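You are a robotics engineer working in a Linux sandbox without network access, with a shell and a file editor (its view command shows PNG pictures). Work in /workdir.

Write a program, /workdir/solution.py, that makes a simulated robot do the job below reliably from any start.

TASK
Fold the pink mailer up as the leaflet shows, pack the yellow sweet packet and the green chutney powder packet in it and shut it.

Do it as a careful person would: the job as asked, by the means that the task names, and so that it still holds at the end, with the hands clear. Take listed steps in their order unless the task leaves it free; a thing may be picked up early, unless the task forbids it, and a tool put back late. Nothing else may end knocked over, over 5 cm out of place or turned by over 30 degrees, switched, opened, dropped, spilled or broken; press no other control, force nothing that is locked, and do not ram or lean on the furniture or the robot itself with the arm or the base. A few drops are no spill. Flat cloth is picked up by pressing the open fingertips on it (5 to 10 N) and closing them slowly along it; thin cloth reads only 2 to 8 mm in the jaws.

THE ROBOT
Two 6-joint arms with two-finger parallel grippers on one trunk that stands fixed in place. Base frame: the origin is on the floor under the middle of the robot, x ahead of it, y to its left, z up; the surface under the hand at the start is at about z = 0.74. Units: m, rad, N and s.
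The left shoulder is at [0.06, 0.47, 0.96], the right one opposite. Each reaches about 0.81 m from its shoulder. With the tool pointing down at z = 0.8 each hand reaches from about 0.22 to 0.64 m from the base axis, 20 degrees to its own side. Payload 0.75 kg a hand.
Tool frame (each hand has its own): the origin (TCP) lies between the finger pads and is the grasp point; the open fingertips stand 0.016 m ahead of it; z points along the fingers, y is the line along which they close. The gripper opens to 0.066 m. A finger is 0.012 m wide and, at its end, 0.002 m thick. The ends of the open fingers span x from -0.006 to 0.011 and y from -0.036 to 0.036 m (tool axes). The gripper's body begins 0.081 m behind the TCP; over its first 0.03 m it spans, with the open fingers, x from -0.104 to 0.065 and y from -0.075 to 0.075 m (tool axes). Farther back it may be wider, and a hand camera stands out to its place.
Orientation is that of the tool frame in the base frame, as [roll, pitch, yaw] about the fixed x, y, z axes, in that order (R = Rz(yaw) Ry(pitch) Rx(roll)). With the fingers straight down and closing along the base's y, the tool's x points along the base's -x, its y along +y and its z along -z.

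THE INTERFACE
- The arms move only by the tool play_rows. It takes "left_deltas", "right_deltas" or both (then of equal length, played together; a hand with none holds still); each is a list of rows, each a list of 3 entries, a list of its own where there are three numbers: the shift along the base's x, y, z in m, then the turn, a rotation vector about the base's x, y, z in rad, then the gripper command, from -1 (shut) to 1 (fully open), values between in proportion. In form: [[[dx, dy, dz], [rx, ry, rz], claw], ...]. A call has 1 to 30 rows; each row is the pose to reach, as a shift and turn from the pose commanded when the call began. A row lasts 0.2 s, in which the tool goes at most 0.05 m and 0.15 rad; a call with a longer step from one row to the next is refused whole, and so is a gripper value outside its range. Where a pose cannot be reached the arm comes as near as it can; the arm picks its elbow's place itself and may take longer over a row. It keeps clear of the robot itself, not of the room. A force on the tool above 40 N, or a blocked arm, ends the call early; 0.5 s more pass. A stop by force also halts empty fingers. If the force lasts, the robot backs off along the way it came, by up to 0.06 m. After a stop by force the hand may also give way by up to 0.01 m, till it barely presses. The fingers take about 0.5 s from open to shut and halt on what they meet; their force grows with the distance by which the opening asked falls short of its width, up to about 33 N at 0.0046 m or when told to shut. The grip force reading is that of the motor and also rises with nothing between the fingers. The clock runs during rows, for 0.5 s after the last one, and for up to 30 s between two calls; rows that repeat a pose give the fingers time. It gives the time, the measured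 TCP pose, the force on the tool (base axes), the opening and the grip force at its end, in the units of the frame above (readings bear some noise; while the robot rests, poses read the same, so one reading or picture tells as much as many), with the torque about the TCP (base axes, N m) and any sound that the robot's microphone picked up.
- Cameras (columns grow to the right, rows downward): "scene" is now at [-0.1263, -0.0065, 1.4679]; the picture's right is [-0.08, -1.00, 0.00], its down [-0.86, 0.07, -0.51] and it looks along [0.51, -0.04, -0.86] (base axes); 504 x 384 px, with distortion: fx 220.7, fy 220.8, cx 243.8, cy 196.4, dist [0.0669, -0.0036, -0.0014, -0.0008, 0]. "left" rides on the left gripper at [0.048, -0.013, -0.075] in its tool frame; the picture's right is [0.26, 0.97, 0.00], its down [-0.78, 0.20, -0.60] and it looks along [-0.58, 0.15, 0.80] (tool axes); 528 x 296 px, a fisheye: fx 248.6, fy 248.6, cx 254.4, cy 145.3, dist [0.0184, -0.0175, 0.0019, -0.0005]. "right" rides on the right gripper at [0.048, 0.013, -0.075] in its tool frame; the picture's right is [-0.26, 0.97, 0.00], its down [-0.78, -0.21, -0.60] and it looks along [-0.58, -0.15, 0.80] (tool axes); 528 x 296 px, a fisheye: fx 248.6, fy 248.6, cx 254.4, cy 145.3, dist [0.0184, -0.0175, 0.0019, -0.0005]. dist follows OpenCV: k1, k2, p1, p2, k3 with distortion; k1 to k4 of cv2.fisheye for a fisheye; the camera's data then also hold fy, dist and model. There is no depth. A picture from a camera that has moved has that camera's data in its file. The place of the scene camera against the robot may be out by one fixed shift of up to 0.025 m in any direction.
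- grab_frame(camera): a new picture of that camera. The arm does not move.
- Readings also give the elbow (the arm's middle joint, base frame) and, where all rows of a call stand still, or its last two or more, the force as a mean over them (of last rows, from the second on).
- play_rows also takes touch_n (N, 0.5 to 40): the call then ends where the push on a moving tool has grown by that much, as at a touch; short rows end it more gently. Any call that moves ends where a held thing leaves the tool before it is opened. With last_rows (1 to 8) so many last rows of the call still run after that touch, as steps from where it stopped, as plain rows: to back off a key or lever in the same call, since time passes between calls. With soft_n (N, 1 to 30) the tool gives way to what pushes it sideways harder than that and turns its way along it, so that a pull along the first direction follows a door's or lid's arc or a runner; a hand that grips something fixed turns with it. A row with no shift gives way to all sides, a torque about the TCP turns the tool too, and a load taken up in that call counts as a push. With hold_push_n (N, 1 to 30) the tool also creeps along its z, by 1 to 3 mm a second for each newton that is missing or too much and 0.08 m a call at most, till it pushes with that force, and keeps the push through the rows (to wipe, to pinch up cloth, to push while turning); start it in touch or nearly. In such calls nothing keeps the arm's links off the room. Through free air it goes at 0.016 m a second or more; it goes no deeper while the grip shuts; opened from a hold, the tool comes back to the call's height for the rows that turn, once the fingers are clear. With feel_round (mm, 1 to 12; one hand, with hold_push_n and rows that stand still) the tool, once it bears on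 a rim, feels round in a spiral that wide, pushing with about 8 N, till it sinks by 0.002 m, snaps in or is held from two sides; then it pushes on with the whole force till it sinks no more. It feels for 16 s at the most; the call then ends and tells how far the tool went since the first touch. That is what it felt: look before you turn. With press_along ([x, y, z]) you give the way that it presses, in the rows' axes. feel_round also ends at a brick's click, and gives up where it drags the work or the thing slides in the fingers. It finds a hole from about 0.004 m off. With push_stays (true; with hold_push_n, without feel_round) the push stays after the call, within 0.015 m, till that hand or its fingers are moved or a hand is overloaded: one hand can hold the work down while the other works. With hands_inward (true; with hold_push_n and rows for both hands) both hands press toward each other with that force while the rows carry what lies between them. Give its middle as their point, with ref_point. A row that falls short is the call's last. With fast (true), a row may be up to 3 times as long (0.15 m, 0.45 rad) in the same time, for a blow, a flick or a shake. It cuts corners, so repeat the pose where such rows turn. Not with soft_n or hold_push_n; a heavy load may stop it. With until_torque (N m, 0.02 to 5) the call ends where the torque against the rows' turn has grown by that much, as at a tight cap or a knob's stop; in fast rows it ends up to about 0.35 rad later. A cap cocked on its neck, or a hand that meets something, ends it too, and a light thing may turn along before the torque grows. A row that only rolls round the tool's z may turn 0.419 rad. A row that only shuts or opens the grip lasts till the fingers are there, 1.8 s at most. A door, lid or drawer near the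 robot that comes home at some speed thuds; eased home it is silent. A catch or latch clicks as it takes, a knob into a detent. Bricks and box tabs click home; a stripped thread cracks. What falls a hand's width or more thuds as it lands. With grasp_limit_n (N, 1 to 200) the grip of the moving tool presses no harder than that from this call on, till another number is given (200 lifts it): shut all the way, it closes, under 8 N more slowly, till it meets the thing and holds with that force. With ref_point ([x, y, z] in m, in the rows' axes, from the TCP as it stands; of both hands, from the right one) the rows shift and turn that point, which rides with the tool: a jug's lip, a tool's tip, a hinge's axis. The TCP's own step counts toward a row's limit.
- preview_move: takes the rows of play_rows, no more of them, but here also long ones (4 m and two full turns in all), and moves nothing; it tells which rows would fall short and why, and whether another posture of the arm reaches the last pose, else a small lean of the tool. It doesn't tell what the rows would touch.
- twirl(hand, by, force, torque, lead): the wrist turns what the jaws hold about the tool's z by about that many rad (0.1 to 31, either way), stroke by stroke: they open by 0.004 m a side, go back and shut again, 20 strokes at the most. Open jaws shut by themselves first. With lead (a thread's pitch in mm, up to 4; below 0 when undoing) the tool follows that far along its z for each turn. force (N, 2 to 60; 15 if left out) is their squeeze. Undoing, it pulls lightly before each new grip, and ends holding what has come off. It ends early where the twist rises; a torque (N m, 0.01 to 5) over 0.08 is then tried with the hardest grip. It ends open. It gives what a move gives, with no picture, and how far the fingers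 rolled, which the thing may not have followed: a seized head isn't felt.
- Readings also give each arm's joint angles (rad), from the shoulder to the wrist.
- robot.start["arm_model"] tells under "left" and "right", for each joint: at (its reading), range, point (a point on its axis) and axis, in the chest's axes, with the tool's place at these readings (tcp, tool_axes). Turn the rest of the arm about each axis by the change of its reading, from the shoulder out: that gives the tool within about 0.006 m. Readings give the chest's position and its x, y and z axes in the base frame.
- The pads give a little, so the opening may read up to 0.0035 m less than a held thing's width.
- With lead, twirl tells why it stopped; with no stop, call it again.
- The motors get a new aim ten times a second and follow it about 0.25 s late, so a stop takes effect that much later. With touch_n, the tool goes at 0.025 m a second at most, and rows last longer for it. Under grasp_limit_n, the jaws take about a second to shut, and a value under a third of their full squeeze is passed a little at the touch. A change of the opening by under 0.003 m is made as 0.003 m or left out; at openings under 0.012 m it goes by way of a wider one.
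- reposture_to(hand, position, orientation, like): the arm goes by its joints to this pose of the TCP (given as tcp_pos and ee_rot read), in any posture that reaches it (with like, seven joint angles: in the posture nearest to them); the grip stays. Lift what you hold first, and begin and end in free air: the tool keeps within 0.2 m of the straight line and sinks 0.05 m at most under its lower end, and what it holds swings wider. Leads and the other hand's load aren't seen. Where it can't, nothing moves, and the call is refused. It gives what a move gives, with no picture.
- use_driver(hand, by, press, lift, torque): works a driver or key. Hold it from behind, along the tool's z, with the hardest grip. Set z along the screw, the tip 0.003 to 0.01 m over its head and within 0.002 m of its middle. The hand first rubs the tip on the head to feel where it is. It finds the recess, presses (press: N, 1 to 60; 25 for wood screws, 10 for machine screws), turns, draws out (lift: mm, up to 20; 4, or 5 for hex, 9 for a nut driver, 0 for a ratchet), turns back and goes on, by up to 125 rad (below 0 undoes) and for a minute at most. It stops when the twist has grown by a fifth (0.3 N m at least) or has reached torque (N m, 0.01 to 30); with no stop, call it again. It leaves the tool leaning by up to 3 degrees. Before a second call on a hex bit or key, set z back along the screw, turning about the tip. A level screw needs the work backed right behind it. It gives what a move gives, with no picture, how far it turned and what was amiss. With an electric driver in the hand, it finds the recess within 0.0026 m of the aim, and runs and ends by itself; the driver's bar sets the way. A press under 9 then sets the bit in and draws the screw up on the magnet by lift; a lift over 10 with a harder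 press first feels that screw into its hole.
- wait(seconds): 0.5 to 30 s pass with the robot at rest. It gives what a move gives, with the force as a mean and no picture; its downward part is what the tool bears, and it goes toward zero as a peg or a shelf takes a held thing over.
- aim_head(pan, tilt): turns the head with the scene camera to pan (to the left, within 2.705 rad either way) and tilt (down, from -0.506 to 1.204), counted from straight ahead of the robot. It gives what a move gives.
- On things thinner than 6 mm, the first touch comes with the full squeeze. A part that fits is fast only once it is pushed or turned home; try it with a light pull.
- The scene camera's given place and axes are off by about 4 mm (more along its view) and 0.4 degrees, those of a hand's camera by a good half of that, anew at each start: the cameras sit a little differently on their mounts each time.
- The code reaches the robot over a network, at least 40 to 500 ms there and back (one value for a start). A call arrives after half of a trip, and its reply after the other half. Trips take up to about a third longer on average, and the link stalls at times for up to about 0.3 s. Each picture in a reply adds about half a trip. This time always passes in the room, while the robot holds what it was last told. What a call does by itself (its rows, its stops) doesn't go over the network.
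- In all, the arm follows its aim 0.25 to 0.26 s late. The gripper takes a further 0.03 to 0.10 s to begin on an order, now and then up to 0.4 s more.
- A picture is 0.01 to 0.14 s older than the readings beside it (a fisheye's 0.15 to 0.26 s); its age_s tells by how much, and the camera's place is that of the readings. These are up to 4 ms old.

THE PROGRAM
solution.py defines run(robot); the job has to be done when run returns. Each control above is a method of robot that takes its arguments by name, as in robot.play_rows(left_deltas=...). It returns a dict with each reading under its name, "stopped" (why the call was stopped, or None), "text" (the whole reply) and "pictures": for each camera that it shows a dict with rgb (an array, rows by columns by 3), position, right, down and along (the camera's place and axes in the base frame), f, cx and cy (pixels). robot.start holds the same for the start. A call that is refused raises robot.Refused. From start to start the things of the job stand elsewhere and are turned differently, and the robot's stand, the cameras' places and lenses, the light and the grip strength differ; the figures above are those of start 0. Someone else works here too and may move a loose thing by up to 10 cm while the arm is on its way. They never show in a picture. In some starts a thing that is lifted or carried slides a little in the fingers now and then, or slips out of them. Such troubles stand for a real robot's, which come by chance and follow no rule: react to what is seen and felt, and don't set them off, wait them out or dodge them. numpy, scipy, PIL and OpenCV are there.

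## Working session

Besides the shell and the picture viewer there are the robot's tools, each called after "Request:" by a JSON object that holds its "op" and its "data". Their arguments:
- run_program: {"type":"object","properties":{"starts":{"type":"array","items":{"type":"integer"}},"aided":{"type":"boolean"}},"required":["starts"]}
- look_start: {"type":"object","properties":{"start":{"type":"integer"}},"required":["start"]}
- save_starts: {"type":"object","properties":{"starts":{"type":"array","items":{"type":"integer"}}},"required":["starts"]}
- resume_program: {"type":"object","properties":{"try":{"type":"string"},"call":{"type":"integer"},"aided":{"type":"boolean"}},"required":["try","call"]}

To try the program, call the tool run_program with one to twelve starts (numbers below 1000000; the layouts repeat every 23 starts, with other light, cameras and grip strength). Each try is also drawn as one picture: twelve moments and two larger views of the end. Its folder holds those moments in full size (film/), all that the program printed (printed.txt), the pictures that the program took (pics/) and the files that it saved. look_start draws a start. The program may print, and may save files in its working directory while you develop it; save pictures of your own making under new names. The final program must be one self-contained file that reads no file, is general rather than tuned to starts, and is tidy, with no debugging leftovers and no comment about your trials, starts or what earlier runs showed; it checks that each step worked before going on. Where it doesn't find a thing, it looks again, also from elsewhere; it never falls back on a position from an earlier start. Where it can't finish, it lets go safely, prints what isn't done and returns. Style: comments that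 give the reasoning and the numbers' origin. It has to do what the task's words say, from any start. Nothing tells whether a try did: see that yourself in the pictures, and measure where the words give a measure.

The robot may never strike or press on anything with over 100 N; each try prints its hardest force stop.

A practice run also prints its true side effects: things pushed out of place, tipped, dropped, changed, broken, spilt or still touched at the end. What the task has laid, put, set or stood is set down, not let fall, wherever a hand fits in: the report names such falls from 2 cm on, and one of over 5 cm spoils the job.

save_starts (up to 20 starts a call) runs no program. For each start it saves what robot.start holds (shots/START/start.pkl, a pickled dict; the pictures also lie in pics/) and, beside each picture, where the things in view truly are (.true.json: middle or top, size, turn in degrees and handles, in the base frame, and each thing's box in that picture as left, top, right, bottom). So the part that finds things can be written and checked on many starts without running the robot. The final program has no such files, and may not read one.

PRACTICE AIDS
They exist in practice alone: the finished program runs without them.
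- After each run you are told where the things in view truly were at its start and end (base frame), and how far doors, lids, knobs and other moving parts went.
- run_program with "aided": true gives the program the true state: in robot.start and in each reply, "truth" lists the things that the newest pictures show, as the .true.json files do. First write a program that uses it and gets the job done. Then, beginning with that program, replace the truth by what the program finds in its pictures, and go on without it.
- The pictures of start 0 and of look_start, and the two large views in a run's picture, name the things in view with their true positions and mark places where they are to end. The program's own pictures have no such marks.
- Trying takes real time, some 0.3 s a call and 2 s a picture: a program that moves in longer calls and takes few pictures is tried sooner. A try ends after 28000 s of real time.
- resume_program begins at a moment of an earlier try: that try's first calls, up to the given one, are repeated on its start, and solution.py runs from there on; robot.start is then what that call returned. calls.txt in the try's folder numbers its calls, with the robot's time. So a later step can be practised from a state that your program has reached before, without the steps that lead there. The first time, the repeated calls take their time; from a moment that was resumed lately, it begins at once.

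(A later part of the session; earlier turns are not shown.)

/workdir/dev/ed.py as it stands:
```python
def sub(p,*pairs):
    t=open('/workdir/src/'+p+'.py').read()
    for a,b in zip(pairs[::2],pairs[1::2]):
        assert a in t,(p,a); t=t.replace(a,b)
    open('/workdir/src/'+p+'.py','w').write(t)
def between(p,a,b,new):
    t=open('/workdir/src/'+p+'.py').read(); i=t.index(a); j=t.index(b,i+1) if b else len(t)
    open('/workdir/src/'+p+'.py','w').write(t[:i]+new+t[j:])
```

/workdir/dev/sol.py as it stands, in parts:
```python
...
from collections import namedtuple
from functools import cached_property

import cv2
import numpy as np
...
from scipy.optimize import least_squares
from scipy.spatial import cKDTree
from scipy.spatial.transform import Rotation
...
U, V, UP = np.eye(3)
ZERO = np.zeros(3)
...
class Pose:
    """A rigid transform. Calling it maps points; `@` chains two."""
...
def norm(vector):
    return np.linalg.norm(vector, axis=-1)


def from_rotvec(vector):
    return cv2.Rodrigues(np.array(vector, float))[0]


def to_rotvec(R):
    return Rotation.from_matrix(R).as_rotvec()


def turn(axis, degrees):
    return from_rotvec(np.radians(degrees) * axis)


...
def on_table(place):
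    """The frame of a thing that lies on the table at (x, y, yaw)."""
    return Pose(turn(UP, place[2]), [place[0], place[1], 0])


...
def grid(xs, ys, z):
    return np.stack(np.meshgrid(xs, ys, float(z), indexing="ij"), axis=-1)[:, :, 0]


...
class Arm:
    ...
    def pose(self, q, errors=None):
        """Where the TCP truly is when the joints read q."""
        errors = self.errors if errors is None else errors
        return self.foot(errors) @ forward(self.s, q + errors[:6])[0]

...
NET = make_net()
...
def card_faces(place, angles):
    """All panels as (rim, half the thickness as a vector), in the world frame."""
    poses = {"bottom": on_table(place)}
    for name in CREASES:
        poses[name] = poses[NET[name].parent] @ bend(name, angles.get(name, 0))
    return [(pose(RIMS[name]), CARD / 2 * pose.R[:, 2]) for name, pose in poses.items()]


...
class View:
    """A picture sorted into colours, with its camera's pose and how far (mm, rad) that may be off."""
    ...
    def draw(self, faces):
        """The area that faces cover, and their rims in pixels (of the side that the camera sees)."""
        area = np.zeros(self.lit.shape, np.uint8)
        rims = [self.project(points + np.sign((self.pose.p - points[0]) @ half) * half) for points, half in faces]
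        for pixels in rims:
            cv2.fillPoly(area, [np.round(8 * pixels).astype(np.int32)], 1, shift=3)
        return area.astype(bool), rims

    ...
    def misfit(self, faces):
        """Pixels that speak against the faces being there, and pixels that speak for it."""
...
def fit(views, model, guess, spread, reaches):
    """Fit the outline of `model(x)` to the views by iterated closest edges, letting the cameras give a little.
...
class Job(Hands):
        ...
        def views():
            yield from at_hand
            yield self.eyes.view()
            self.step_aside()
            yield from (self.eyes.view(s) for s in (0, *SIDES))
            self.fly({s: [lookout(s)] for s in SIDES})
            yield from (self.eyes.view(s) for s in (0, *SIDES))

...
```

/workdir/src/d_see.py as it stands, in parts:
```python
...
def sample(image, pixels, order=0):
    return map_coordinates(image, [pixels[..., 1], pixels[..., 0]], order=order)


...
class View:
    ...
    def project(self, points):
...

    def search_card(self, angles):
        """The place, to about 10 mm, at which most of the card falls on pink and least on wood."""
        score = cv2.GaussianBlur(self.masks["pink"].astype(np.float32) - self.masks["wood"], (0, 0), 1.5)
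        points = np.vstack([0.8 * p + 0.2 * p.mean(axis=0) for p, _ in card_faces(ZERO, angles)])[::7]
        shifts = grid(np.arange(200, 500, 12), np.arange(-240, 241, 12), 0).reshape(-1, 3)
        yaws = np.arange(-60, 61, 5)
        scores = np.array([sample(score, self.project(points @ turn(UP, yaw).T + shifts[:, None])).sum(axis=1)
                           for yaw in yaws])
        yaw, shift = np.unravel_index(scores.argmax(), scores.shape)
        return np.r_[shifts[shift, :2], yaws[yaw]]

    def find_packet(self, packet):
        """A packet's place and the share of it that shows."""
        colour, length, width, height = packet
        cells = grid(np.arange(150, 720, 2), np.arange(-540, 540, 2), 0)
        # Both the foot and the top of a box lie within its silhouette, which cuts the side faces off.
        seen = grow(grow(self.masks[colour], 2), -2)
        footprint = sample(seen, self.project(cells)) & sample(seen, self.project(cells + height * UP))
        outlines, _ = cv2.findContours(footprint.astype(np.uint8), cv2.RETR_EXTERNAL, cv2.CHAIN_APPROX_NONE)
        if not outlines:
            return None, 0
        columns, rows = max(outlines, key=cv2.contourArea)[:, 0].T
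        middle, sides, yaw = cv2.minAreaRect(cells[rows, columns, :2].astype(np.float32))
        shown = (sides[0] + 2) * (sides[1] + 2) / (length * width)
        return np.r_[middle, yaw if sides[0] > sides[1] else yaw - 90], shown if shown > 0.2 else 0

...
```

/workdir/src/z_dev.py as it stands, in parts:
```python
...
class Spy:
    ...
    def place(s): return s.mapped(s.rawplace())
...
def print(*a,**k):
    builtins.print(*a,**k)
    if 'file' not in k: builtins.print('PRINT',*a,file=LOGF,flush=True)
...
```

```bash
cd /workdir && for n in 11 10; do echo "--- $n"; tail -n 12 runs/055_start$n/log.txt | cut -c1-330; done; echo; grep -n "CAL\|LOOK" runs/055_start10/log.txt | cut -c1-200
```

```text
--- 11
96 LOOK (306.5,-6.4,2.3) err(-0.4,-0.2,-0.0)  mis 0/6113 0.1s 
97 scoop:8 L(181,106,22) e(1,0,-0) F1 g66 
98 scoop:10 L(181,106,9) e(1,0,3) F7 g66 
99 scoop:16 L(182,106,7) e(2,0,1) F10 g54 R(171,-45,2) e(1,0,0) F21 g0 
100 scoop:19 L(181,97,36) e(1,0,0) F7 g54 R(171,-45,3) e(1,0,1) F19 g0 lw=33
101 scoop:22 L(180,105,32) e(0,0,1) F6 g53 R(171,-45,3) e(1,0,1) F18 g0 lw=12
102 lift_lid:7 L(178,129,35) e(0,0,-2) F1 g66 R(-15,-20,30) e(0,0,-0) F4 g0 M=(301,-9,2)
103 hold:2 R(-15,-19,21) e(0,1,7) F2 g0 
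  >> right hand out of reach, approached as far as the arm can: row 8 (row 8: the arm would meet the robot's body; short by 0.007 m and 0.017 rad)
104 hold:3 R(-17,-23,3) e(-2,-3,1) F23 g0 M=(302,-9,2)
FAILED a pose is out of reach
PRINT FAILED 3 lift the lid a pose is out of reach
--- 10
181 fold_back_wall:19 L(80,191,128) e(0,1,-0) F4 g0 R(0,-141,50) e(0,1,-2) F4 g0 fw=80
182 inspect:3 L(-9,215,151) e(1,0,1) F5 g66 R(-8,-213,152) e(2,2,2) F2 g66 
186 LOOK (380.6,56.3,3.1) err(0.8,-0.5,-0.1) bw93 l0 f1 lw12 rw0 lbe-22 rbe-26 fw80 rfe-32 lfe-32 mis 5/20133 0/23427 559/7548 0.2s 
== 7 fold the left ears @186 t=349
187 fold_ears:3 R(-20,-26,96) e(0,-1,1) F6 g0 L(-90,175,89) e(0,0,-1) F2 g0 
188 hold:2 R(-15,-21,16) e(-1,-1,2) F5 g0 
189 hold:3 R(-15,-21,3) e(-1,-1,1) F21 g0 
190 LOOK (380.0,56.0,3.1) err(0.2,-0.8,-0.1) bw93 l-1 f2 lw11 rw0 lbe-22 rbe-31/-26 fw80 rfe-32 lfe-31 mis 549/5844 0.2s 
  >> left hand out of reach, approached as far as the arm can: row 5 (row 5: the arm would meet the robot's body; short by 0.004 m and 0.0 rad)
191 fold_ear:8 L(-102,154,12) e(-11,41,-4) F2 g0 
FAILED a pose is out of reach
PRINT FAILED 7 fold the left ears a pose is out of reach

7:CAL (336.3,127.5,23.4) gauge(-3.7,6.5,0.5) res (0,0,0,1,0,1,0) head (10,11,15) (13,-6,9,-42,35,-3)(5,2,-0) (1,-11,5,23,-17,-32)(-3,5,-0) 1.1s
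31:46 LOOK (336.5,127.4,23.4) err(0.3,-0.1,0.0)  mis 0/7822 0.1s 
37:55 LOOK (335.3,62.6,3.1) err(-0.5,0.2,-0.2)  mis 25/27565 13/26055 0/8430 0.2s 
39:57 LOOK (336.4,62.8,3.1) err(0.6,0.4,-0.2)  mis 0/8173 0.1s 
45:66 LOOK (332.4,57.5,0.9) err(-0.5,1.1,-0.2)  mis 24/26873 17/26352 0/8438 0.2s 
53:CAL (335.8,56.6,0.9) gauge(-0.2,6.6,0.3) res (1,1,1,1,1,1,0,1,0,0,0,1,1,1,1,0,1,0,1,1) head (11,10,17) (9,-2,-4,-46,39,-4)(5,0,-0) (-7,2,-7,21,-19,-38)(-5,7,1) 1.6s
58:96 LOOK (336.0,57.0,0.9) err(0.2,-0.6,-0.0)  mis 0/7981 0.1s 
67:105 LOOK (332.5,54.7,0.1) err(0.7,0.1,-0.3)  mis 0/6746 0.1s 
74:115 LOOK (332.2,54.5,-0.1) err(0.4,-0.1,-0.4) bw40 l1 f-0 lw14 rw0 lbe0 rbe0 mis 35/25346 21/26215 603/10396 0.2s 
77:117 LOOK (332.2,54.6,-0.1) err(0.5,0.1,-0.4) bw36/40 l6/1 f-3/0 lw13 rw1 lbe2 rbe-2 mis 610/9691 0.1s 
83:126 LOOK (381.7,54.5,-0.6) err(-0.1,-0.3,-0.4) bw37 l1 f-1 lw14 rw0 lbe0 rbe-0 mis 36/25684 19/26171 326/9904 0.2s 
88:131 LOOK (382.2,53.5,-0.5) err(-0.6,-0.3,-0.2) bw37 l-1 f-1 lw10/14 rw-4/0 lbe0 rbe2 mis 283/8185 0.1s 
102:145 LOOK (381.1,57.8,-0.5) err(0.3,-0.0,-0.3) bw35 l2 f-1 lw11 rw-2 lbe0 rbe-1 fw12 rfe12 lfe1 mis 351/8553 0.1s 
116:163 LOOK (384.6,56.7,1.1) err(-0.2,-0.1,-0.3) bw37 l1 f-0 lw14 rw0 lbe-0 rbe-0 fw92 rfe-31 lfe-31 mis 118/22844 8/23522 370/8610 0.3s 
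121:167 LOOK (384.4,56.5,1.1) err(-0.4,-0.3,-0.4) bw36 l1 f-2 lw11 rw-2 lbe3 rbe1 fw92 rfe-31 lfe-31 mis 378/8374 0.1s 
137:186 LOOK (380.6,56.3,3.1) err(0.8,-0.5,-0.1) bw93 l0 f1 lw12 rw0 lbe-22 rbe-26 fw80 rfe-32 lfe-32 mis 5/20133 0/23427 559/7548 0.2s 
142:190 LOOK (380.0,56.0,3.1) err(0.2,-0.8,-0.1) bw93 l-1 f2 lw11 rw0 lbe-22 rbe-31/-26 fw80 rfe-32 lfe-31 mis 549/5844 0.2s 
```

```bash
cd /workdir && awk '/== 11/,0' runs/055_start2/log.txt | cut -c1-260; echo ------; awk '/== 11/,/== 12/' runs/055_start7/log.txt | cut -c1-260; grep CAL runs/055_start2/log.txt runs/055_start7/log.txt
```

```text
== 11 roll the sides in @290 t=680
291 roll_sides:20 L(4,248,100) e(0,1,1) F2 g64 R(4,-248,98) e(0,-1,-0) F2 g66 
292 roll_sides:21 L(1,183,44) e(-3,-1,1) F3 g64 R(3,-186,41) e(-1,-3,-3) F2 g66 
293 roll_sides:23 L(4,105,53) e(0,0,1) F6 g64 R(2,-105,52) e(-2,1,1) F6 g66 low=90 lwt=7 row=90 liw=31 rwt=11 rbe=90 riw=29 lbe=90
294 roll_sides:24 L(4,99,47) e(0,0,1) F10 g65 R(3,-99,46) e(-1,0,0) F9 g66 lfe=93 lwt=42 liw=46 rwt=44 rbe=92 riw=43 lbe=92
295 roll_sides:25 L(9,83,53) e(5,1,6) F12 g28 R(10,-84,51) e(6,-2,4) F10 g28 lfe=92 lwt=72 liw=48 rwt=72 rbe=94 riw=47 lbe=96 M=(393,2,1)
296 wait 8 lwt=75 rwt=76 riw=48 lbe=95
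297 roll_sides:27 L(8,78,33) e(4,4,3) F3 g41 R(9,-79,31) e(5,-6,2) F3 g40 low=89 lwt=77 row=88 liw=64 rwt=77 rbe=89 riw=64 lbe=91
298 roll_sides:28 L(7,82,13) e(3,5,-1) F3 g33 R(7,-82,13) e(3,-6,-0) F4 g33 lfe=91 row=89 liw=88 riw=86 rfe=91 lbe=89 bw=82
299 roll_sides:29 L(3,78,11) e(-1,-2,2) F4 g26 R(5,-79,9) e(1,1,0) F4 g26 lfe=90 lwt=75 liw=89 rwt=75 riw=89 rfe=90 M=(392,3,2)
300 roll_sides:30 L(6,86,12) e(2,-1,0) F7 g9 R(6,-86,11) e(2,1,-1) F7 g8 low=90 lwt=69 row=90 liw=111 rwt=70 rbe=90 riw=111 lbe=90 M=(393,3,1)
301 wait 3 riw=110
302 roll_sides:33 L(5,87,12) e(1,-1,0) F6 g9 R(4,-86,11) e(0,2,-1) F5 g9 rwt=69 riw=111 M=(392,4,1)
303 roll_sides:34 L(4,87,10) e(0,-1,2) F12 g9 R(4,-85,9) e(0,2,1) F11 g9 rwt=70 riw=110 M=(391,4,1)
304 roll_sides:35 L(5,87,10) e(1,-1,5) F22 g9 R(4,-85,5) e(0,2,0) F16 g10 lwt=70 liw=110 rwt=71
305 roll_sides:36 L(4,90,6) e(0,3,-3) F2 g26 R(3,-92,7) e(-1,-4,-2) F3 g26 liw=109 rwt=68 riw=106 bw=83 M=(391,0,1)
306 roll_sides:37 L(4,85,71) e(0,0,0) F5 g8 R(3,-87,71) e(-1,-3,-0) F2 g9 lwt=73 liw=107 rwt=73 fw=87 riw=107 M=(388,1,0) tilt=8
307 roll_sides:40 L(-2,85,56) e(-6,1,-10) F9 g8 lwt=75 liw=105 rwt=70 riw=110 M=(383,1,0) tilt=9
308 roll_sides:40 R(-11,-87,47) e(-15,-3,-19) F6 g8 lwt=73 liw=107 rwt=73 riw=107 M=(375,1,0)
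  >> stopped in row 13 (left hand): the force on the tool passed its limit at 43 N (the readings are from after the stop); the commanded pose is now the measured one
309 roll_sides:41 L(-48,74,134) e(-18,-56,4) F6 g32 R(-48,-78,126) e(-18,52,-4) F7 g31 lfe=89 lwt=69 liw=108 rwt=70 fw=82 riw=108 lbe=89 M=(332,0,1) tilt=11
FAILED stopped in row 13 (left hand): the force on the tool passed its limit at 43 N (the readings are from after the stop); the commanded pose is now the measured one
PRINT FAILED 11 roll the sides in stopped in row 13 (left hand): the force on the tool passed its limit at 43 N (the readings are from after the stop); the commanded pose is now the measured one
------
== 11 roll the sides in @295 t=618
296 roll_sides:20 L(5,247,98) e(1,0,-1) F2 g66 R(4,-247,98) e(0,0,-0) F2 g66 
297 roll_sides:21 L(4,183,43) e(0,0,-1) F2 g66 R(3,-183,42) e(-1,0,-1) F3 g66 
298 roll_sides:23 L(3,104,52) e(-1,-2,-0) F6 g66 R(4,-107,51) e(0,-2,-1) F6 g66 liw=37 lwt=9 low=90 lbe=90 riw=10 rwt=14 rbe=91 row=90
299 roll_sides:24 L(3,99,46) e(-1,0,-0) F9 g66 R(5,-100,46) e(1,-1,-1) F9 g66 liw=52 lwt=38 lfe=91 lbe=91 riw=15 rwt=61 rbe=92 row=91 rfe=96
300 roll_sides:25 L(9,85,47) e(5,3,0) F7 g28 R(9,-84,52) e(5,-2,5) F14 g29 liw=50 lwt=80 low=87 lfe=90 lbe=89 riw=20 rwt=88 rbe=95 row=90 rfe=93 M=(389,-4,-0)
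301 wait 8 liw=49 lwt=86 riw=19 rwt=94
302 roll_sides:27 L(8,78,29) e(4,4,-0) F3 g41 R(9,-77,33) e(5,-4,3) F4 g41 liw=48 lwt=93 low=88 lfe=89 riw=38 rwt=98 rbe=93
303 roll_sides:28 L(8,81,13) e(4,5,-0) F4 g33 R(6,-79,14) e(2,-3,1) F3 g33 liw=63 lwt=98 low=89 lfe=90 bw=86 riw=62 rbe=91 rfe=92
304 roll_sides:29 L(6,78,13) e(2,-2,4) F6 g27 R(5,-77,14) e(1,3,5) F6 g26 riw=63 rbe=89 row=89 rfe=90 M=(388,-4,-0)
305 roll_sides:30 L(5,87,14) e(1,-1,2) F4 g9 R(5,-85,16) e(1,2,4) F3 g9 liw=109 lwt=71 low=90 lbe=90 riw=110 rwt=71 rbe=90 row=90 M=(387,-5,-0)
306 wait 3 riw=109
307 roll_sides:33 L(6,86,14) e(2,-1,2) F3 g9 R(5,-86,16) e(1,2,4) F2 g9 
  >> heard: click, click, click, click
308 roll_sides:34 L(5,87,8) e(1,-1,-0) F8 g9 R(5,-86,9) e(1,2,1) F9 g9 liw=100 lwt=80 bw=89 riw=100 rwt=81
309 roll_sides:35 L(5,86,5) e(1,-1,0) F14 g9 R(4,-85,5) e(0,2,0) F14 g9 
310 roll_sides:36 L(4,88,8) e(0,1,-1) F3 g26 R(4,-88,9) e(0,-1,0) F4 g26 liw=99 riw=99 M=(386,-5,-0)
311 roll_sides:37 L(5,84,72) e(1,0,1) F2 g0 R(4,-85,70) e(0,-1,-1) F2 g0 lw=12
312 roll_sides:40 L(5,84,68) e(1,-1,2) F16 g0 liw=89 lwt=92
313 roll_sides:40 R(4,-84,68) e(0,1,2) F19 g0 liw=88 riw=92 rwt=89
314 roll_sides:41 L(-29,130,131) e(1,0,1) F4 g0 R(-29,-129,132) e(1,1,2) F4 g0 lwt=91 riw=91 M=(386,-4,-0)
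315 inspect:3 L(-8,215,150) e(2,0,0) F3 g66 R(-9,-216,151) e(1,-1,1) F3 g66 
319 LOOK (386.3,-4.6,-0.8) err(0.6,-0.5,-0.6) bw89 l-1 f1 lw13 rw1 lbe78/90 rbe78/90 fw90 rfe90 lfe92 row88 rwt79/89 riw90 low89 lwt79/91 liw90 mis 3/14543 2/15794 0/4226 0.3s 
== 12 pack the left packet @319 t=674
runs/055_start2/log.txt:CAL (323.6,11.2,-32.3) gauge(5.6,4.2,-0.3) res (1,0,0,1,0,1,1) head (6,5,5) (20,10,0,-60,-37,-33)(0,-1,1) (-7,1,-4,18,0,-43)(1,4,-0) 1.1s
runs/055_start2/log.txt:CAL (299.0,3.5,-2.1) gauge(6.0,3.5,-0.4) res (1,1,1,1,1,1,1,1,0,1,0,1,1,1,1,1,1,1,1,1) head (6,6,8) (19,14,-2,-61,-37,-32)(1,-2,1) (-13,7,-7,17,-1,-49)(1,6,1) 1.6s
runs/055_start7/log.txt:CAL (374.2,-112.8,-5.4) gauge(-2.8,0.2,0.3) res (1,0,1,1,1,1,0) head (-6,4,16) (3,0,1,-25,11,31)(-3,-5,-0) (-1,11,-16,4,34,20)(0,2,-0) 1.1s
runs/055_start7/log.txt:CAL (330.7,-11.4,-0.2) gauge(-3.3,-0.4,0.4) res (1,1,1,1,1,1,0,0,1,0,0,1,1,1,1,0,1,0,0,0) head (-6,5,16) (5,0,-3,-28,11,35)(-4,-5,1) (-1,3,-10,6,33,19)(1,1,-1) 1.5s
```

```bash
cd /workdir; cat dev/p9.py | head -60; sed -n 1,60p dev/dry2.py
```

```text
import sys; sys.path.insert(0,'/workdir/dev'); sys.argv=sys.argv[:1]
from dry2 import *
def clr(s,goals,As,others=(),ys=(-15,60),x=385,fingers=-2):
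    out=[]
    for y in ys:
        F=on_table([x,y,0]); a=Arm(s)
        for g,A in zip(goals,As):
            pose=F@g.pose; q=a.joints(pose); out.append((100*a.room(pose),'room'+str(q.round(2)))); C,names=cardpts([x,y,0],A); C=pose.inverse()(C)
            O=[pose.inverse()((F@o.pose)(np.vstack([p for p,_ in parts(-s,2*int(o.gap/2)).values()]))) for o in others]
            for k,(pts,E) in parts(s,2*int(g.gap/2)).items():
                w=pose(pts); d=sd(E,C); out.append((d.min()+(15-fingers)*(k[0]=='f'),k+'/'+names[d.argmin()]))
                if k[0]!='f': out.append((w[:,2].min(),k+'/tab'))
                out.append((np.maximum(w[:,0]-180,w[:,2]-93).min()-5,k+'/plat')); out+=[(sd(E,o).min()-5,k+'/other') for o in O]
    return min(out)
if __name__=='__main__':
    s=-1; H=tip([-14,-s*20,2],lean(-s,18,-4,160)); res=[]
    for tilt in (-5,5,25,35,45,57):
        for back in (-25,-15,-8,0):
            for roll in (0,30,60,85):
                R=lean(s,tilt,back,roll) if tilt<40 else swung(s,back,tilt,roll)
                res.append((clr(s,[touch(panel('front wall',t),-WALL_U-55,s*v,R) for t,v in ((72,150),(72,70),(90,70))],[{'front wall':t,'back wall':90,**{sided(k,e+' ear'):88 for k in SIDES for e in('front','back')}} for t in (72,72,90)],[H]),tilt,back,roll))
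    for r in sorted(res)[-10:]: print(r)
import sys,pickle,json,inspect; sys.path.insert(0,'/workdir/dev')
import sol; from sol import *
from scipy.spatial import ConvexHull
import geo
from functools import lru_cache
@lru_cache(None)
def parts(s,g):
    H=geo.hand(HAND[s],g); return {k:(np.vstack([P,((P[:,None]+P[None])/2)[np.triu_indices(len(P),1)]]),ConvexHull(P).equations) for k,P in H.items()}
DENSE={n:geo.dense(np.c_[np.array(p.corners,float),np.full(len(p.corners),1.3)],7) for n,p in NET.items()}
def cardpts(place,A):
    poses={'bottom':on_table(place)}
    for n in CREASES: poses[n]=poses[NET[n].parent]@bend(n,A.get(n,0))
    return np.vstack([poses[n](DENSE[n]) for n in NET]),np.concatenate([[n]*len(DENSE[n]) for n in NET])
def sd(E,Q): return (Q@E[:,:3].T+E[:,3]).max(1)
ab=lambda n:''.join(w[0] for w in n.split())
class Fake:
    def __init__(s,k): s.start=pickle.load(open(f'/workdir/shots/{k}/start.pkl','rb'))
    def grab_frame(s,camera): return s.start
class Dry(Job):
    rows=0; on=True; every=2; lim=6
    def anchor(s,h,pose): s.arms[h].ordered=pose
    def wait(s,t): s.rows+=5*t
    def settle(s,*a): pass
    def look(s,*a,**k): s.trueplace=s.place; return []
    def move(s,paths,step=25,rest=1,by_joints=False,**o): s.flying=by_joints; s.aims={h:[] for h in SIDES}; Job.move(s,paths,step,rest,by_joints,**o)
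    def play(s,rows,**o):
        N=len(next(iter(rows.values()))); s.rows+=N+4; W={}
        def flag(k,v,lim):
            if v<lim: W[k]=min(W.get(k,1e9),v)
        if s.on and s.place is not None: C,names=cardpts(s.place,s.angles)
        for i in range(N):
            P={}
            for h,a in s.arms.items():
                if h in rows:
                    o_,g=rows[h][i]; flag(f'{HAND[h][0]}STEP',50-norm(o_.p-a.ordered.p),1); flag(f'{HAND[h][0]}TURN',150-1000*norm(to_rotvec(o_.R@a.ordered.R.T)),3); a.ordered=o_
                    P[h]=a.pose(s.aims[h][min(i,len(s.aims[h])-1)]),parts(h,2*int(g/2))
                else: P[h]=a.pose(a.aim),parts(h,2*int(a.gap/2))
            if not s.on or ((N-1-i)%s.every): continue
            for h in rows:
                pose,S=P[h]; L=HAND[h][0].upper(); q=s.arms[h].joints(pose)
                for n,v in dict(q2=1.2-q[1],elbow=q[2]-0.7,q5=2.95-abs(q[3]),sing=q[4]-0.25,q6=2.15-q[4],q7=3-abs(q[5])).items(): flag(L+'.'+n,100*v,0)
                O=pose.inverse()(P[-h][0](np.vstack([p for p,_ in P[-h][1].values()])))
                if s.flying and s.place is not None: Cl=pose.inverse()(C); near=(abs(Cl-[-20,0,-100])<[110,95,140]).all(1); Cl=Cl[near]
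                for k,(pts,E) in S.items():
                    w=pose(pts)
                    if k[0]!='f' or s.flying: flag(f'{L}.{k}/tab',w[:,2].min(),s.lim)
                    flag(f'{L}.{k}/PLAT',np.maximum(w[:,0]-180,w[:,2]-93).min(),15)
                    if s.leaflet_x: flag(f'{L}.{k}/LEAF',np.maximum(s.leaflet_x+1.0*w[:,2]-w[:,0],abs(w[:,1]-s.y0)-200).min(),10)
                    flag(f'{L}.{k}/OTHER',sd(E,O).min(),15)
                    if s.flying and s.place is not None and len(Cl): d=sd(E,Cl); flag(f'{L}.{k}/{ab(names[near][d.argmin()])}',d.min(),10)
        for h in rows: a=s.arms[h]; a.read=a.aim; a.width=max(rows[h][-1][1],50 if 'pa' in s.stepname or 'clear' in s.stepname else 0)
        f=[f for f in inspect.stack(0) if f.filename.endswith('sol.py') and f.function not in('move','fly')][:2]
        if W: print('~' if s.flying else ' ','<'.join(f'{x.function}:{x.lineno}' for x in f),' '.join(f'{k}:{v:.0f}' for k,v in W.items()))
order0=Arm.order; J=[None]
def order(a):
    if J[0] and hasattr(J[0],'aims'): J[0].aims[a.s].append(a.aim)
    return order0(a)
Arm.order=order; Eyes.sight_blank=lambda *a:True; Eyes.calibrate=lambda e,p:p
view0=Eyes.view
class HV:
```

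```bash
cd /workdir && cat runs/055_start19/log.txt | cut -c1-200 | head -20; awk '/== 7/,0' runs/055_start9/log.txt | cut -c1-220; grep LOOK runs/055_start9/log.txt | cut -c1-60
```

```text
== 0 find the things @2 t=2
3 step_aside:3 L(300,400,252) e(0,0,2) F4 g66 R(301,-399,252) e(1,1,2) F2 g66 M=(310,-66,19) Y=(584,202,71,11,0) G=(597,-267,-38,9,0)
5 calibrate:6 L(18,272,86) e(0,0,-1) F1 g66 R(17,-272,87) e(0,0,0) F2 g66 
9 calibrate:6 L(90,186,117) e(-1,0,-0) F4 g66 R(89,-186,117) e(-1,0,-0) F4 g66 
13 calibrate:6 L(108,176,113) e(-1,0,-1) F5 g66 R(108,-176,114) e(-1,0,-1) F4 g66 
17 calibrate:11 L(-9,214,151) e(1,-1,1) F4 g66 R(-9,-214,151) e(1,1,1) F3 g66 
PRINT Trying to find the things: the blank's outline is unclear.
21 withdraw:12 L(91,278,208) e(-1,0,-0) F2 g66 
22 withdraw:14 L(-10,215,151) e(0,0,1) F2 g66 
23 withdraw:12 R(-77,-202,207) e(-2,1,-1) F2 g66 
24 withdraw:14 R(-13,-213,149) e(-3,2,-1) F3 g66 
25 step_aside:3 L(142,455,249) e(-1,0,-1) F2 g66 R(-117,-301,251) e(2,0,1) F2 g66 
27 calibrate:6 L(18,272,87) e(0,1,-0) F1 g66 R(18,-272,87) e(0,0,0) F2 g66 
31 calibrate:6 L(89,187,117) e(-1,1,-1) F3 g66 R(90,-186,117) e(0,0,-1) F3 g66 
35 calibrate:6 L(108,175,114) e(-1,0,-0) F4 g66 R(108,-176,113) e(-2,0,-1) F4 g66 
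39 calibrate:11 L(-10,213,150) e(0,-2,0) F4 g66 R(-8,-215,150) e(2,0,0) F3 g66 
PRINT Trying to find the things: the blank's outline is unclear.
43 withdraw:12 L(91,277,207) e(0,0,-0) F2 g66 
44 withdraw:14 L(-10,215,152) e(0,0,2) F1 g66 
45 withdraw:12 R(-76,-202,207) e(-1,1,-0) F3 g66 
== 7 fold the left ears @187 t=395
188 fold_ears:3 R(-19,-26,95) e(1,-1,-0) F4 g0 L(-91,176,89) e(-1,1,-1) F2 g0 
189 hold:2 R(-15,-21,13) e(-1,-1,-1) F4 g0 
190 hold:3 R(-13,-20,3) e(1,0,1) F20 g0 
191 LOOK (377.7,9.5,-0.4) err(-0.8,-0.8,-0.0) bw95 l-2 f2 lw13 rw0 lbe-26 rbe-33/-29 fw84/80 rfe-35 lfe-34 mis 299/3854 0.2s 
192 fold_ear:8 L(-97,117,14) e(-7,3,-4) F15 g0 lfe=-38 fw=81 M=(379,9,-0)
193 fold_ear:9 L(-22,92,27) e(-2,-1,2) F4 g0 lfe=82 fw=88 M=(380,9,-0)
194 fold_ear:10 L(-37,54,23) e(-1,-2,-0) F5 g0 lfe=151 fw=80
195 wait 11 
196 fold_ear:12 L(-39,143,22) e(-1,0,-1) F3 g0 lfe=90
197 fold_ear:13 L(0,170,59) e(0,0,-1) F1 g0 
198 fold_ears:10 L(37,77,38) e(-1,1,-2) F3 g0 bw=91
199 fold_ears:11 L(64,81,41) e(5,5,1) F4 g0 bw=78 lw=8
200 fold_ears:12 L(-1,171,60) e(-1,1,-0) F2 g0 lw=11
201 fold_ear:8 L(103,121,16) e(9,9,2) F3 g0 lbe=-31 bw=84 M=(379,8,-0)
202 fold_ear:9 L(21,89,29) e(-2,-2,0) F4 g0 lbe=88 bw=87
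203 fold_ear:10 L(38,58,27) e(2,0,1) F4 g0 lbe=138 bw=78
204 wait 11 
205 fold_ear:12 L(41,145,25) e(0,2,1) F2 g0 lbe=82
206 fold_ear:13 L(0,171,60) e(0,1,-0) F3 g0 
207 fold_ears:24 R(-33,-57,113) e(2,3,3) F4 g0 M=(381,9,-1)
208 inspect:3 L(-11,215,150) e(-1,0,-0) F2 g66 R(-11,-214,151) e(-1,1,1) F4 g66 
212 LOOK (381.0,9.0,-1.0) err(-0.5,-0.3,0.0) bw79 l-1 f1 lw11 rw1 lbe85 rbe-30 fw79 rfe-33 lfe91 mis 2/23922 5/26702 41/5160 0.3s 
== 8 fold the right ears @212 t=470
213 fold_ears:3 L(-21,25,97) e(-1,0,2) F4 g0 R(-89,-175,89) e(1,0,-1) F1 g0 
214 hold:2 L(-14,21,16) e(0,1,2) F4 g0 
215 hold:3 L(-13,20,2) e(1,0,-0) F16 g0 M=(380,9,-1)
216 LOOK (380.3,9.5,-1.0) err(-0.1,0.3,-0.0) bw80 l-2 f1 lw12 rw-2 lbe85 rbe-29 fw86/80 rfe-34 lfe91 mis 34/4335 0.1s 
217 fold_ear:8 R(-96,-118,15) e(-7,-5,-4) F16 g0 bw=79 rfe=-40 fw=81 M=(382,12,0)
218 fold_ear:9 R(-22,-91,23) e(-2,1,-1) F4 g0 rfe=81 fw=87 M=(384,13,1)
219 fold_ear:10 R(-38,-56,21) e(-3,1,-2) F4 g0 rfe=153 fw=75
220 wait 11 rfe=154
221 fold_ear:12 R(-37,-142,23) e(1,0,-0) F4 g0 rfe=92
222 fold_ear:13 R(0,-170,58) e(0,0,-2) F2 g0 
223 fold_ear:8 R(91,-114,13) e(-3,-2,-2) F6 g0 rbe=-44 bw=82 M=(383,13,1)
224 fold_ear:9 R(19,-86,28) e(-4,5,0) F4 g0 rbe=-30
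225 fold_ear:10 R(38,-61,26) e(3,-3,0) F4 g0 
226 wait 11 
227 fold_ear:12 R(40,-142,25) e(0,1,0) F4 g0 
228 fold_ear:13 R(0,-169,58) e(0,1,-2) F4 g0 
229 fold_ears:19 R(90,-83,49) e(9,-11,-1) F11 g0 rbe=-41 bw=81 M=(389,18,6)
230 fold_ears:20 R(60,-77,49) e(0,-5,-6) F9 g0 rbe=-30 bw=90 l=-1 M=(390,18,6)
231 fold_ears:21 R(1,-169,61) e(1,1,1) F4 g0 bw=86 l=0
232 fold_ears:19 R(-85,-72,48) e(-2,-2,-2) F3 g0 
233 fold_ears:20 R(-56,-72,56) e(6,-2,0) F4 g0 fw=78
234 fold_ears:21 R(0,-170,59) e(0,0,-1) F3 g0 
235 fold_ears:24 L(-33,59,112) e(2,-1,2) F4 g0 rw=-1 M=(390,15,6)
236 inspect:3 L(-9,215,151) e(1,0,1) F4 g66 R(-11,-214,150) e(-1,1,-0) F2 g66 
240 LOOK (390.7,15.6,6.0) err(0.2,0.3,-0.5) bw86 l-0 f0 lw11 rw-1 lbe86/82 rbe89/-30 fw77 rfe93 lfe94/90 mis 183/20150 839/25329 91/4722 0.3s 
BAD [('right back ear', -29.5)]
PRINT BAD 8 fold the right ears [('right back ear', -29.5)]
47 LOOK (247.4,85.1,-8.5) err(0.0,0.4,0.1)  mis 0/5191 0.1s 
56 LOOK (291.3,23.6,-1.9) err(-0.0,-0.1,-0.2)  mis 42/27658 
58 LOOK (290.8,22.9,-1.9) err(-0.6,-0.8,-0.2)  mis 0/5921 0.
67 LOOK (304.4,8.5,-0.5) err(0.0,0.8,0.1)  mis 24/27261 20/2
97 LOOK (308.1,6.1,-0.3) err(-0.4,-0.0,0.1)  mis 0/5776 0.1s
106 LOOK (303.5,3.9,-1.3) err(0.1,-0.2,-0.3)  mis 1/5134 0.1
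116 LOOK (303.4,4.0,-1.4) err(-0.0,-0.1,-0.4) bw42 l1 f1 lw1
118 LOOK (303.2,3.5,-1.3) err(-0.2,-0.6,-0.2) bw43 l-1 f-2 l
127 LOOK (381.7,4.4,-1.0) err(-0.7,0.1,0.0) bw37/42 l-0 f-1 
132 LOOK (381.1,4.6,-1.0) err(-1.3,-0.7,-0.0) bw36 l0 f-2 lw
146 LOOK (377.3,9.6,-1.2) err(-1.1,-0.7,-0.2) bw34 l1 f-2 lw
164 LOOK (378.5,9.7,-0.8) err(-0.9,-0.6,-0.3) bw36 l0 f-0 lw
168 LOOK (378.3,9.7,-0.8) err(-1.1,-0.6,-0.4) bw33/37 l4/-1 
187 LOOK (378.7,9.4,-0.5) err(0.2,-0.9,-0.0) bw94 l-0 f1 lw1
191 LOOK (377.7,9.5,-0.4) err(-0.8,-0.8,-0.0) bw95 l-2 f2 lw
212 LOOK (381.0,9.0,-1.0) err(-0.5,-0.3,0.0) bw79 l-1 f1 lw1
216 LOOK (380.3,9.5,-1.0) err(-0.1,0.3,-0.0) bw80 l-2 f1 lw1
240 LOOK (390.7,15.6,6.0) err(0.2,0.3,-0.5) bw86 l-0 f0 lw11
```

```bash
cd /workdir && cat > dev/vw.py <<'E'
import sys,pickle; sys.path.insert(0,'/workdir/dev')
from sol import *
def load(run):
    out=[]
    with open(f'/workdir/runs/{run}/views.pkl','rb') as f:
        while True:
            try: out.append(pickle.load(f))
            except EOFError: return out
def mk(d):
    pic={**d['pic'],'rgb':cv2.imdecode(d['pic']['rgb'],1)}
    return View(pic,Pose(*d['pose']),(1,0.004) if d['s'] else (1,0.0005))
def show(v,faces=None,mask=False,scale=1):
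    im=v.picture['rgb'].copy()
    if mask:
        im=(im*0.3).astype(np.uint8)
        for k,c in dict(pink=(255,100,255),wood=(160,120,60),yellow=(255,255,0),green=(0,255,0)).items(): im[v.masks[k]]=c
    im=cv2.resize(im,None,fx=scale,fy=scale,interpolation=cv2.INTER_CUBIC)
    if faces:
        for r in v.draw(faces)[1]: cv2.polylines(im,[np.round(8*((r+.5)*scale-.5)).astype(np.int32)],True,(0,0,255),1,cv2.LINE_AA,3)
    return im
def sheet(ims,cols,name='/workdir/v/s.png'):
    h=max(i.shape[0] for i in ims); w=max(i.shape[1] for i in ims); S=np.zeros((h*((len(ims)+cols-1)//cols),w*cols,3),np.uint8)
    for k,i in enumerate(ims): S[k//cols*h:k//cols*h+i.shape[0],k%cols*w:k%cols*w+i.shape[1]]=i
    cv2.imwrite(name,S[...,::-1])
ab=lambda n:''.join(w[0] for w in n.split())
E
cat > dev/t1.py <<'E'
from vw import *
D=load('055_start19'); ims=[]
for d in D[1:8]:
    v=mk(d); s=d['s']; v.slack=np.repeat([20,0.06 if s else 0.007],3); F=card_faces(d['place'],{})
    fit([v],lambda _:F,np.zeros(0),[],(45,35,25,18,12,8,5,3,3,2)); print(d['n'],s,v.misfit(F))
    if v.misfit(F)[0]>0.04*v.misfit(F)[1]: ims+=[show(v,F),show(v,F,True)]
sheet(ims[:4],2)
E
cd dev && python3 t1.py
```

```text
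7 1 (np.int64(5872), np.int64(10364))
8 -1 (np.int64(73), np.int64(22437))
11 1 (np.int64(8890), np.int64(27978))
12 -1 (np.int64(97), np.int64(48377))
15 1 (np.int64(2), np.int64(21866))
16 -1 (np.int64(9), np.int64(24921))
18 0 (np.int64(0), np.int64(5984))
```

View /workdir/v/s.png

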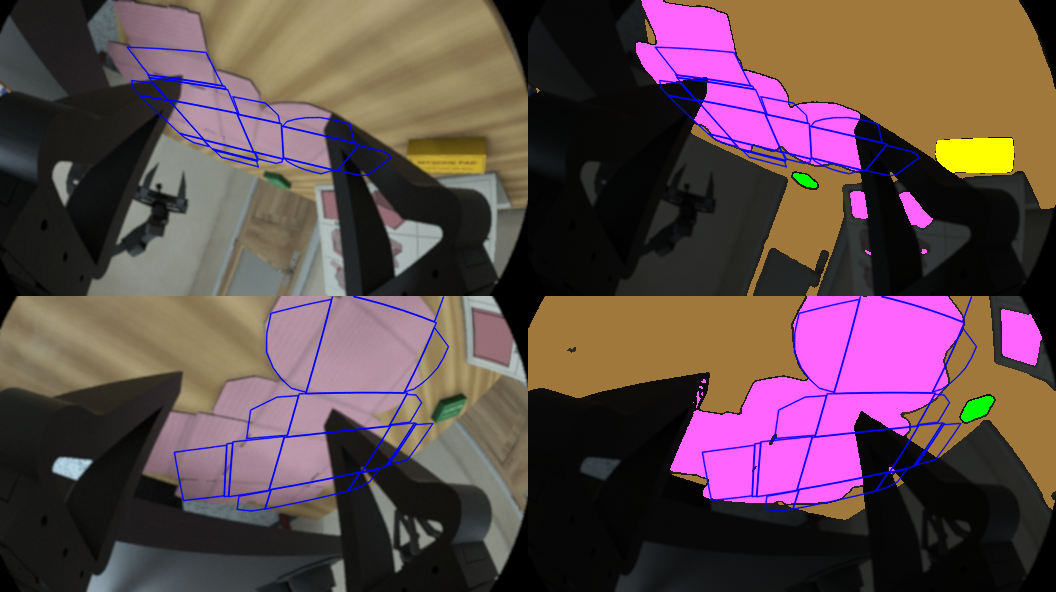

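```bash
cd /workdir && python3 - <<'E'
import sys; sys.path.insert(0,'dev')
from ed import *
between('d_see','    def search_card','    def find_packet','''    def pink_at(self, points):
        """+1 where points fall on pink, -1 on wood, 0 where something else hides them."""
        return sample(self.masks["pink"].astype(np.float32) - self.masks["wood"], self.project(points))

    def search_card(self, angles):
        """The place, to about 10 mm, at which most of the card falls on pink and least on wood."""
        points = np.vstack([0.8 * p + 0.2 * p.mean(axis=0) for p, _ in card_faces(ZERO, angles)])[::7]
        shifts = grid(np.arange(200, 500, 12), np.arange(-240, 241, 12), 0).reshape(-1, 3)
        yaws = np.arange(-60, 61, 5)
        scores = np.array([self.pink_at(points @ turn(UP, yaw).T + shifts[:, None]).sum(axis=1) for yaw in yaws])
        yaw, shift = np.unravel_index(scores.argmax(), scores.shape)
        return np.r_[shifts[shift, :2], yaws[yaw]]

    def search_turn(self, place):
        """Correct the camera's turn, to about 1 degree, by the flat blank at a known place."""
        cells = grid(np.arange(-180, 350, 14), np.arange(-280, 281, 14), 0).reshape(-1, 3)
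        inside = np.any([Delaunay(part.corners).find_simplex(cells[:, :2]) >= 0 for part in NET.values()], axis=0)
        rays, steps = on_table(place)(cells) - self.pose.p, np.radians(np.arange(-12, 13, 2))
        best = max((from_rotvec(vector) for vector in product(steps, repeat=3)),
                   key=lambda R: self.pink_at(self.pose.p + rays @ R) @ (inside - 0.5))
        self.pose = Pose(best @ self.pose.R, self.pose.p)

''')
sub('a_geo','from scipy.spatial import cKDTree','from scipy.spatial import Delaunay, cKDTree','from functools import cached_property\n','from functools import cached_property\nfrom itertools import product\n')
E
./mk2; cat > dev/t1.py <<'E'
from vw import *
import time
for run in ['055_start19','055_start2','055_start7','055_start9','055_start10','055_start11']:
  D=load(run); o=[]
  for d in D[1:7]:
    v=mk(d); s=d['s']; v.slack=np.repeat([20,0.06 if s else 0.007],3); F=card_faces(d['place'],{}); P0=v.pose; t=time.time(); v.search_turn(d['place']); t=time.time()-t; P1=v.pose
    fit([v],lambda _:F,np.zeros(0),[],(25,18,12,8,5,3,3,2)); o.append(f'{np.degrees(norm(to_rotvec(v.pose.R@P0.R.T))):.1f}/{np.degrees(norm(to_rotvec(v.pose.R@P1.R.T))):.1f}deg {norm(v.pose.p-P0.p):.0f}mm {v.misfit(F)[0]}')
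  print(run,' | '.join(o),round(t,1))
E
cd dev && python3 t1.py
```

```text
055_start19 12.9/1.7deg 10mm 3 | 3.4/0.3deg 8mm 73 | 12.7/1.7deg 6mm 11 | 3.0/1.7deg 10mm 97 | 12.2/4.0deg 15mm 2 | 3.7/0.9deg 3mm 9 0.8
055_start2 6.3/1.3deg 15mm 45 | 1.9/4.6deg 18mm 1 | 6.6/0.8deg 10mm 75 | 1.5/2.3deg 16mm 3 | 7.0/8.3deg 9mm 131 | 1.7/4.4deg 15mm 5 0.9
055_start7 1.4/3.9deg 10mm 0 | 2.4/2.4deg 3mm 16 | 1.5/2.5deg 13mm 43 | 2.5/2.0deg 4mm 29 | 1.9/5.3deg 8mm 33 | 1.9/1.1deg 5mm 14 0.8
055_start9 3.7/3.5deg 15mm 12 | 6.6/2.1deg 17mm 0 | 3.5/2.9deg 18mm 63 | 6.4/2.9deg 21mm 7 | 3.8/3.7deg 12mm 12 | 6.3/3.1deg 18mm 1 0.8
055_start10 4.3/2.8deg 20mm 15 | 2.2/2.8deg 21mm 1 | 4.2/1.9deg 21mm 53 | 2.1/3.8deg 23mm 52 | 4.1/4.7deg 23mm 8 | 1.9/8.1deg 23mm 27 0.7
055_start11 2.1/2.8deg 5mm 18 | 6.3/2.5deg 4mm 72 | 2.1/1.2deg 2mm 14 | 6.2/1.3deg 5mm 104 | 1.9/1.6deg 3mm 11 | 6.4/11.0deg 10mm 14 1.3
```

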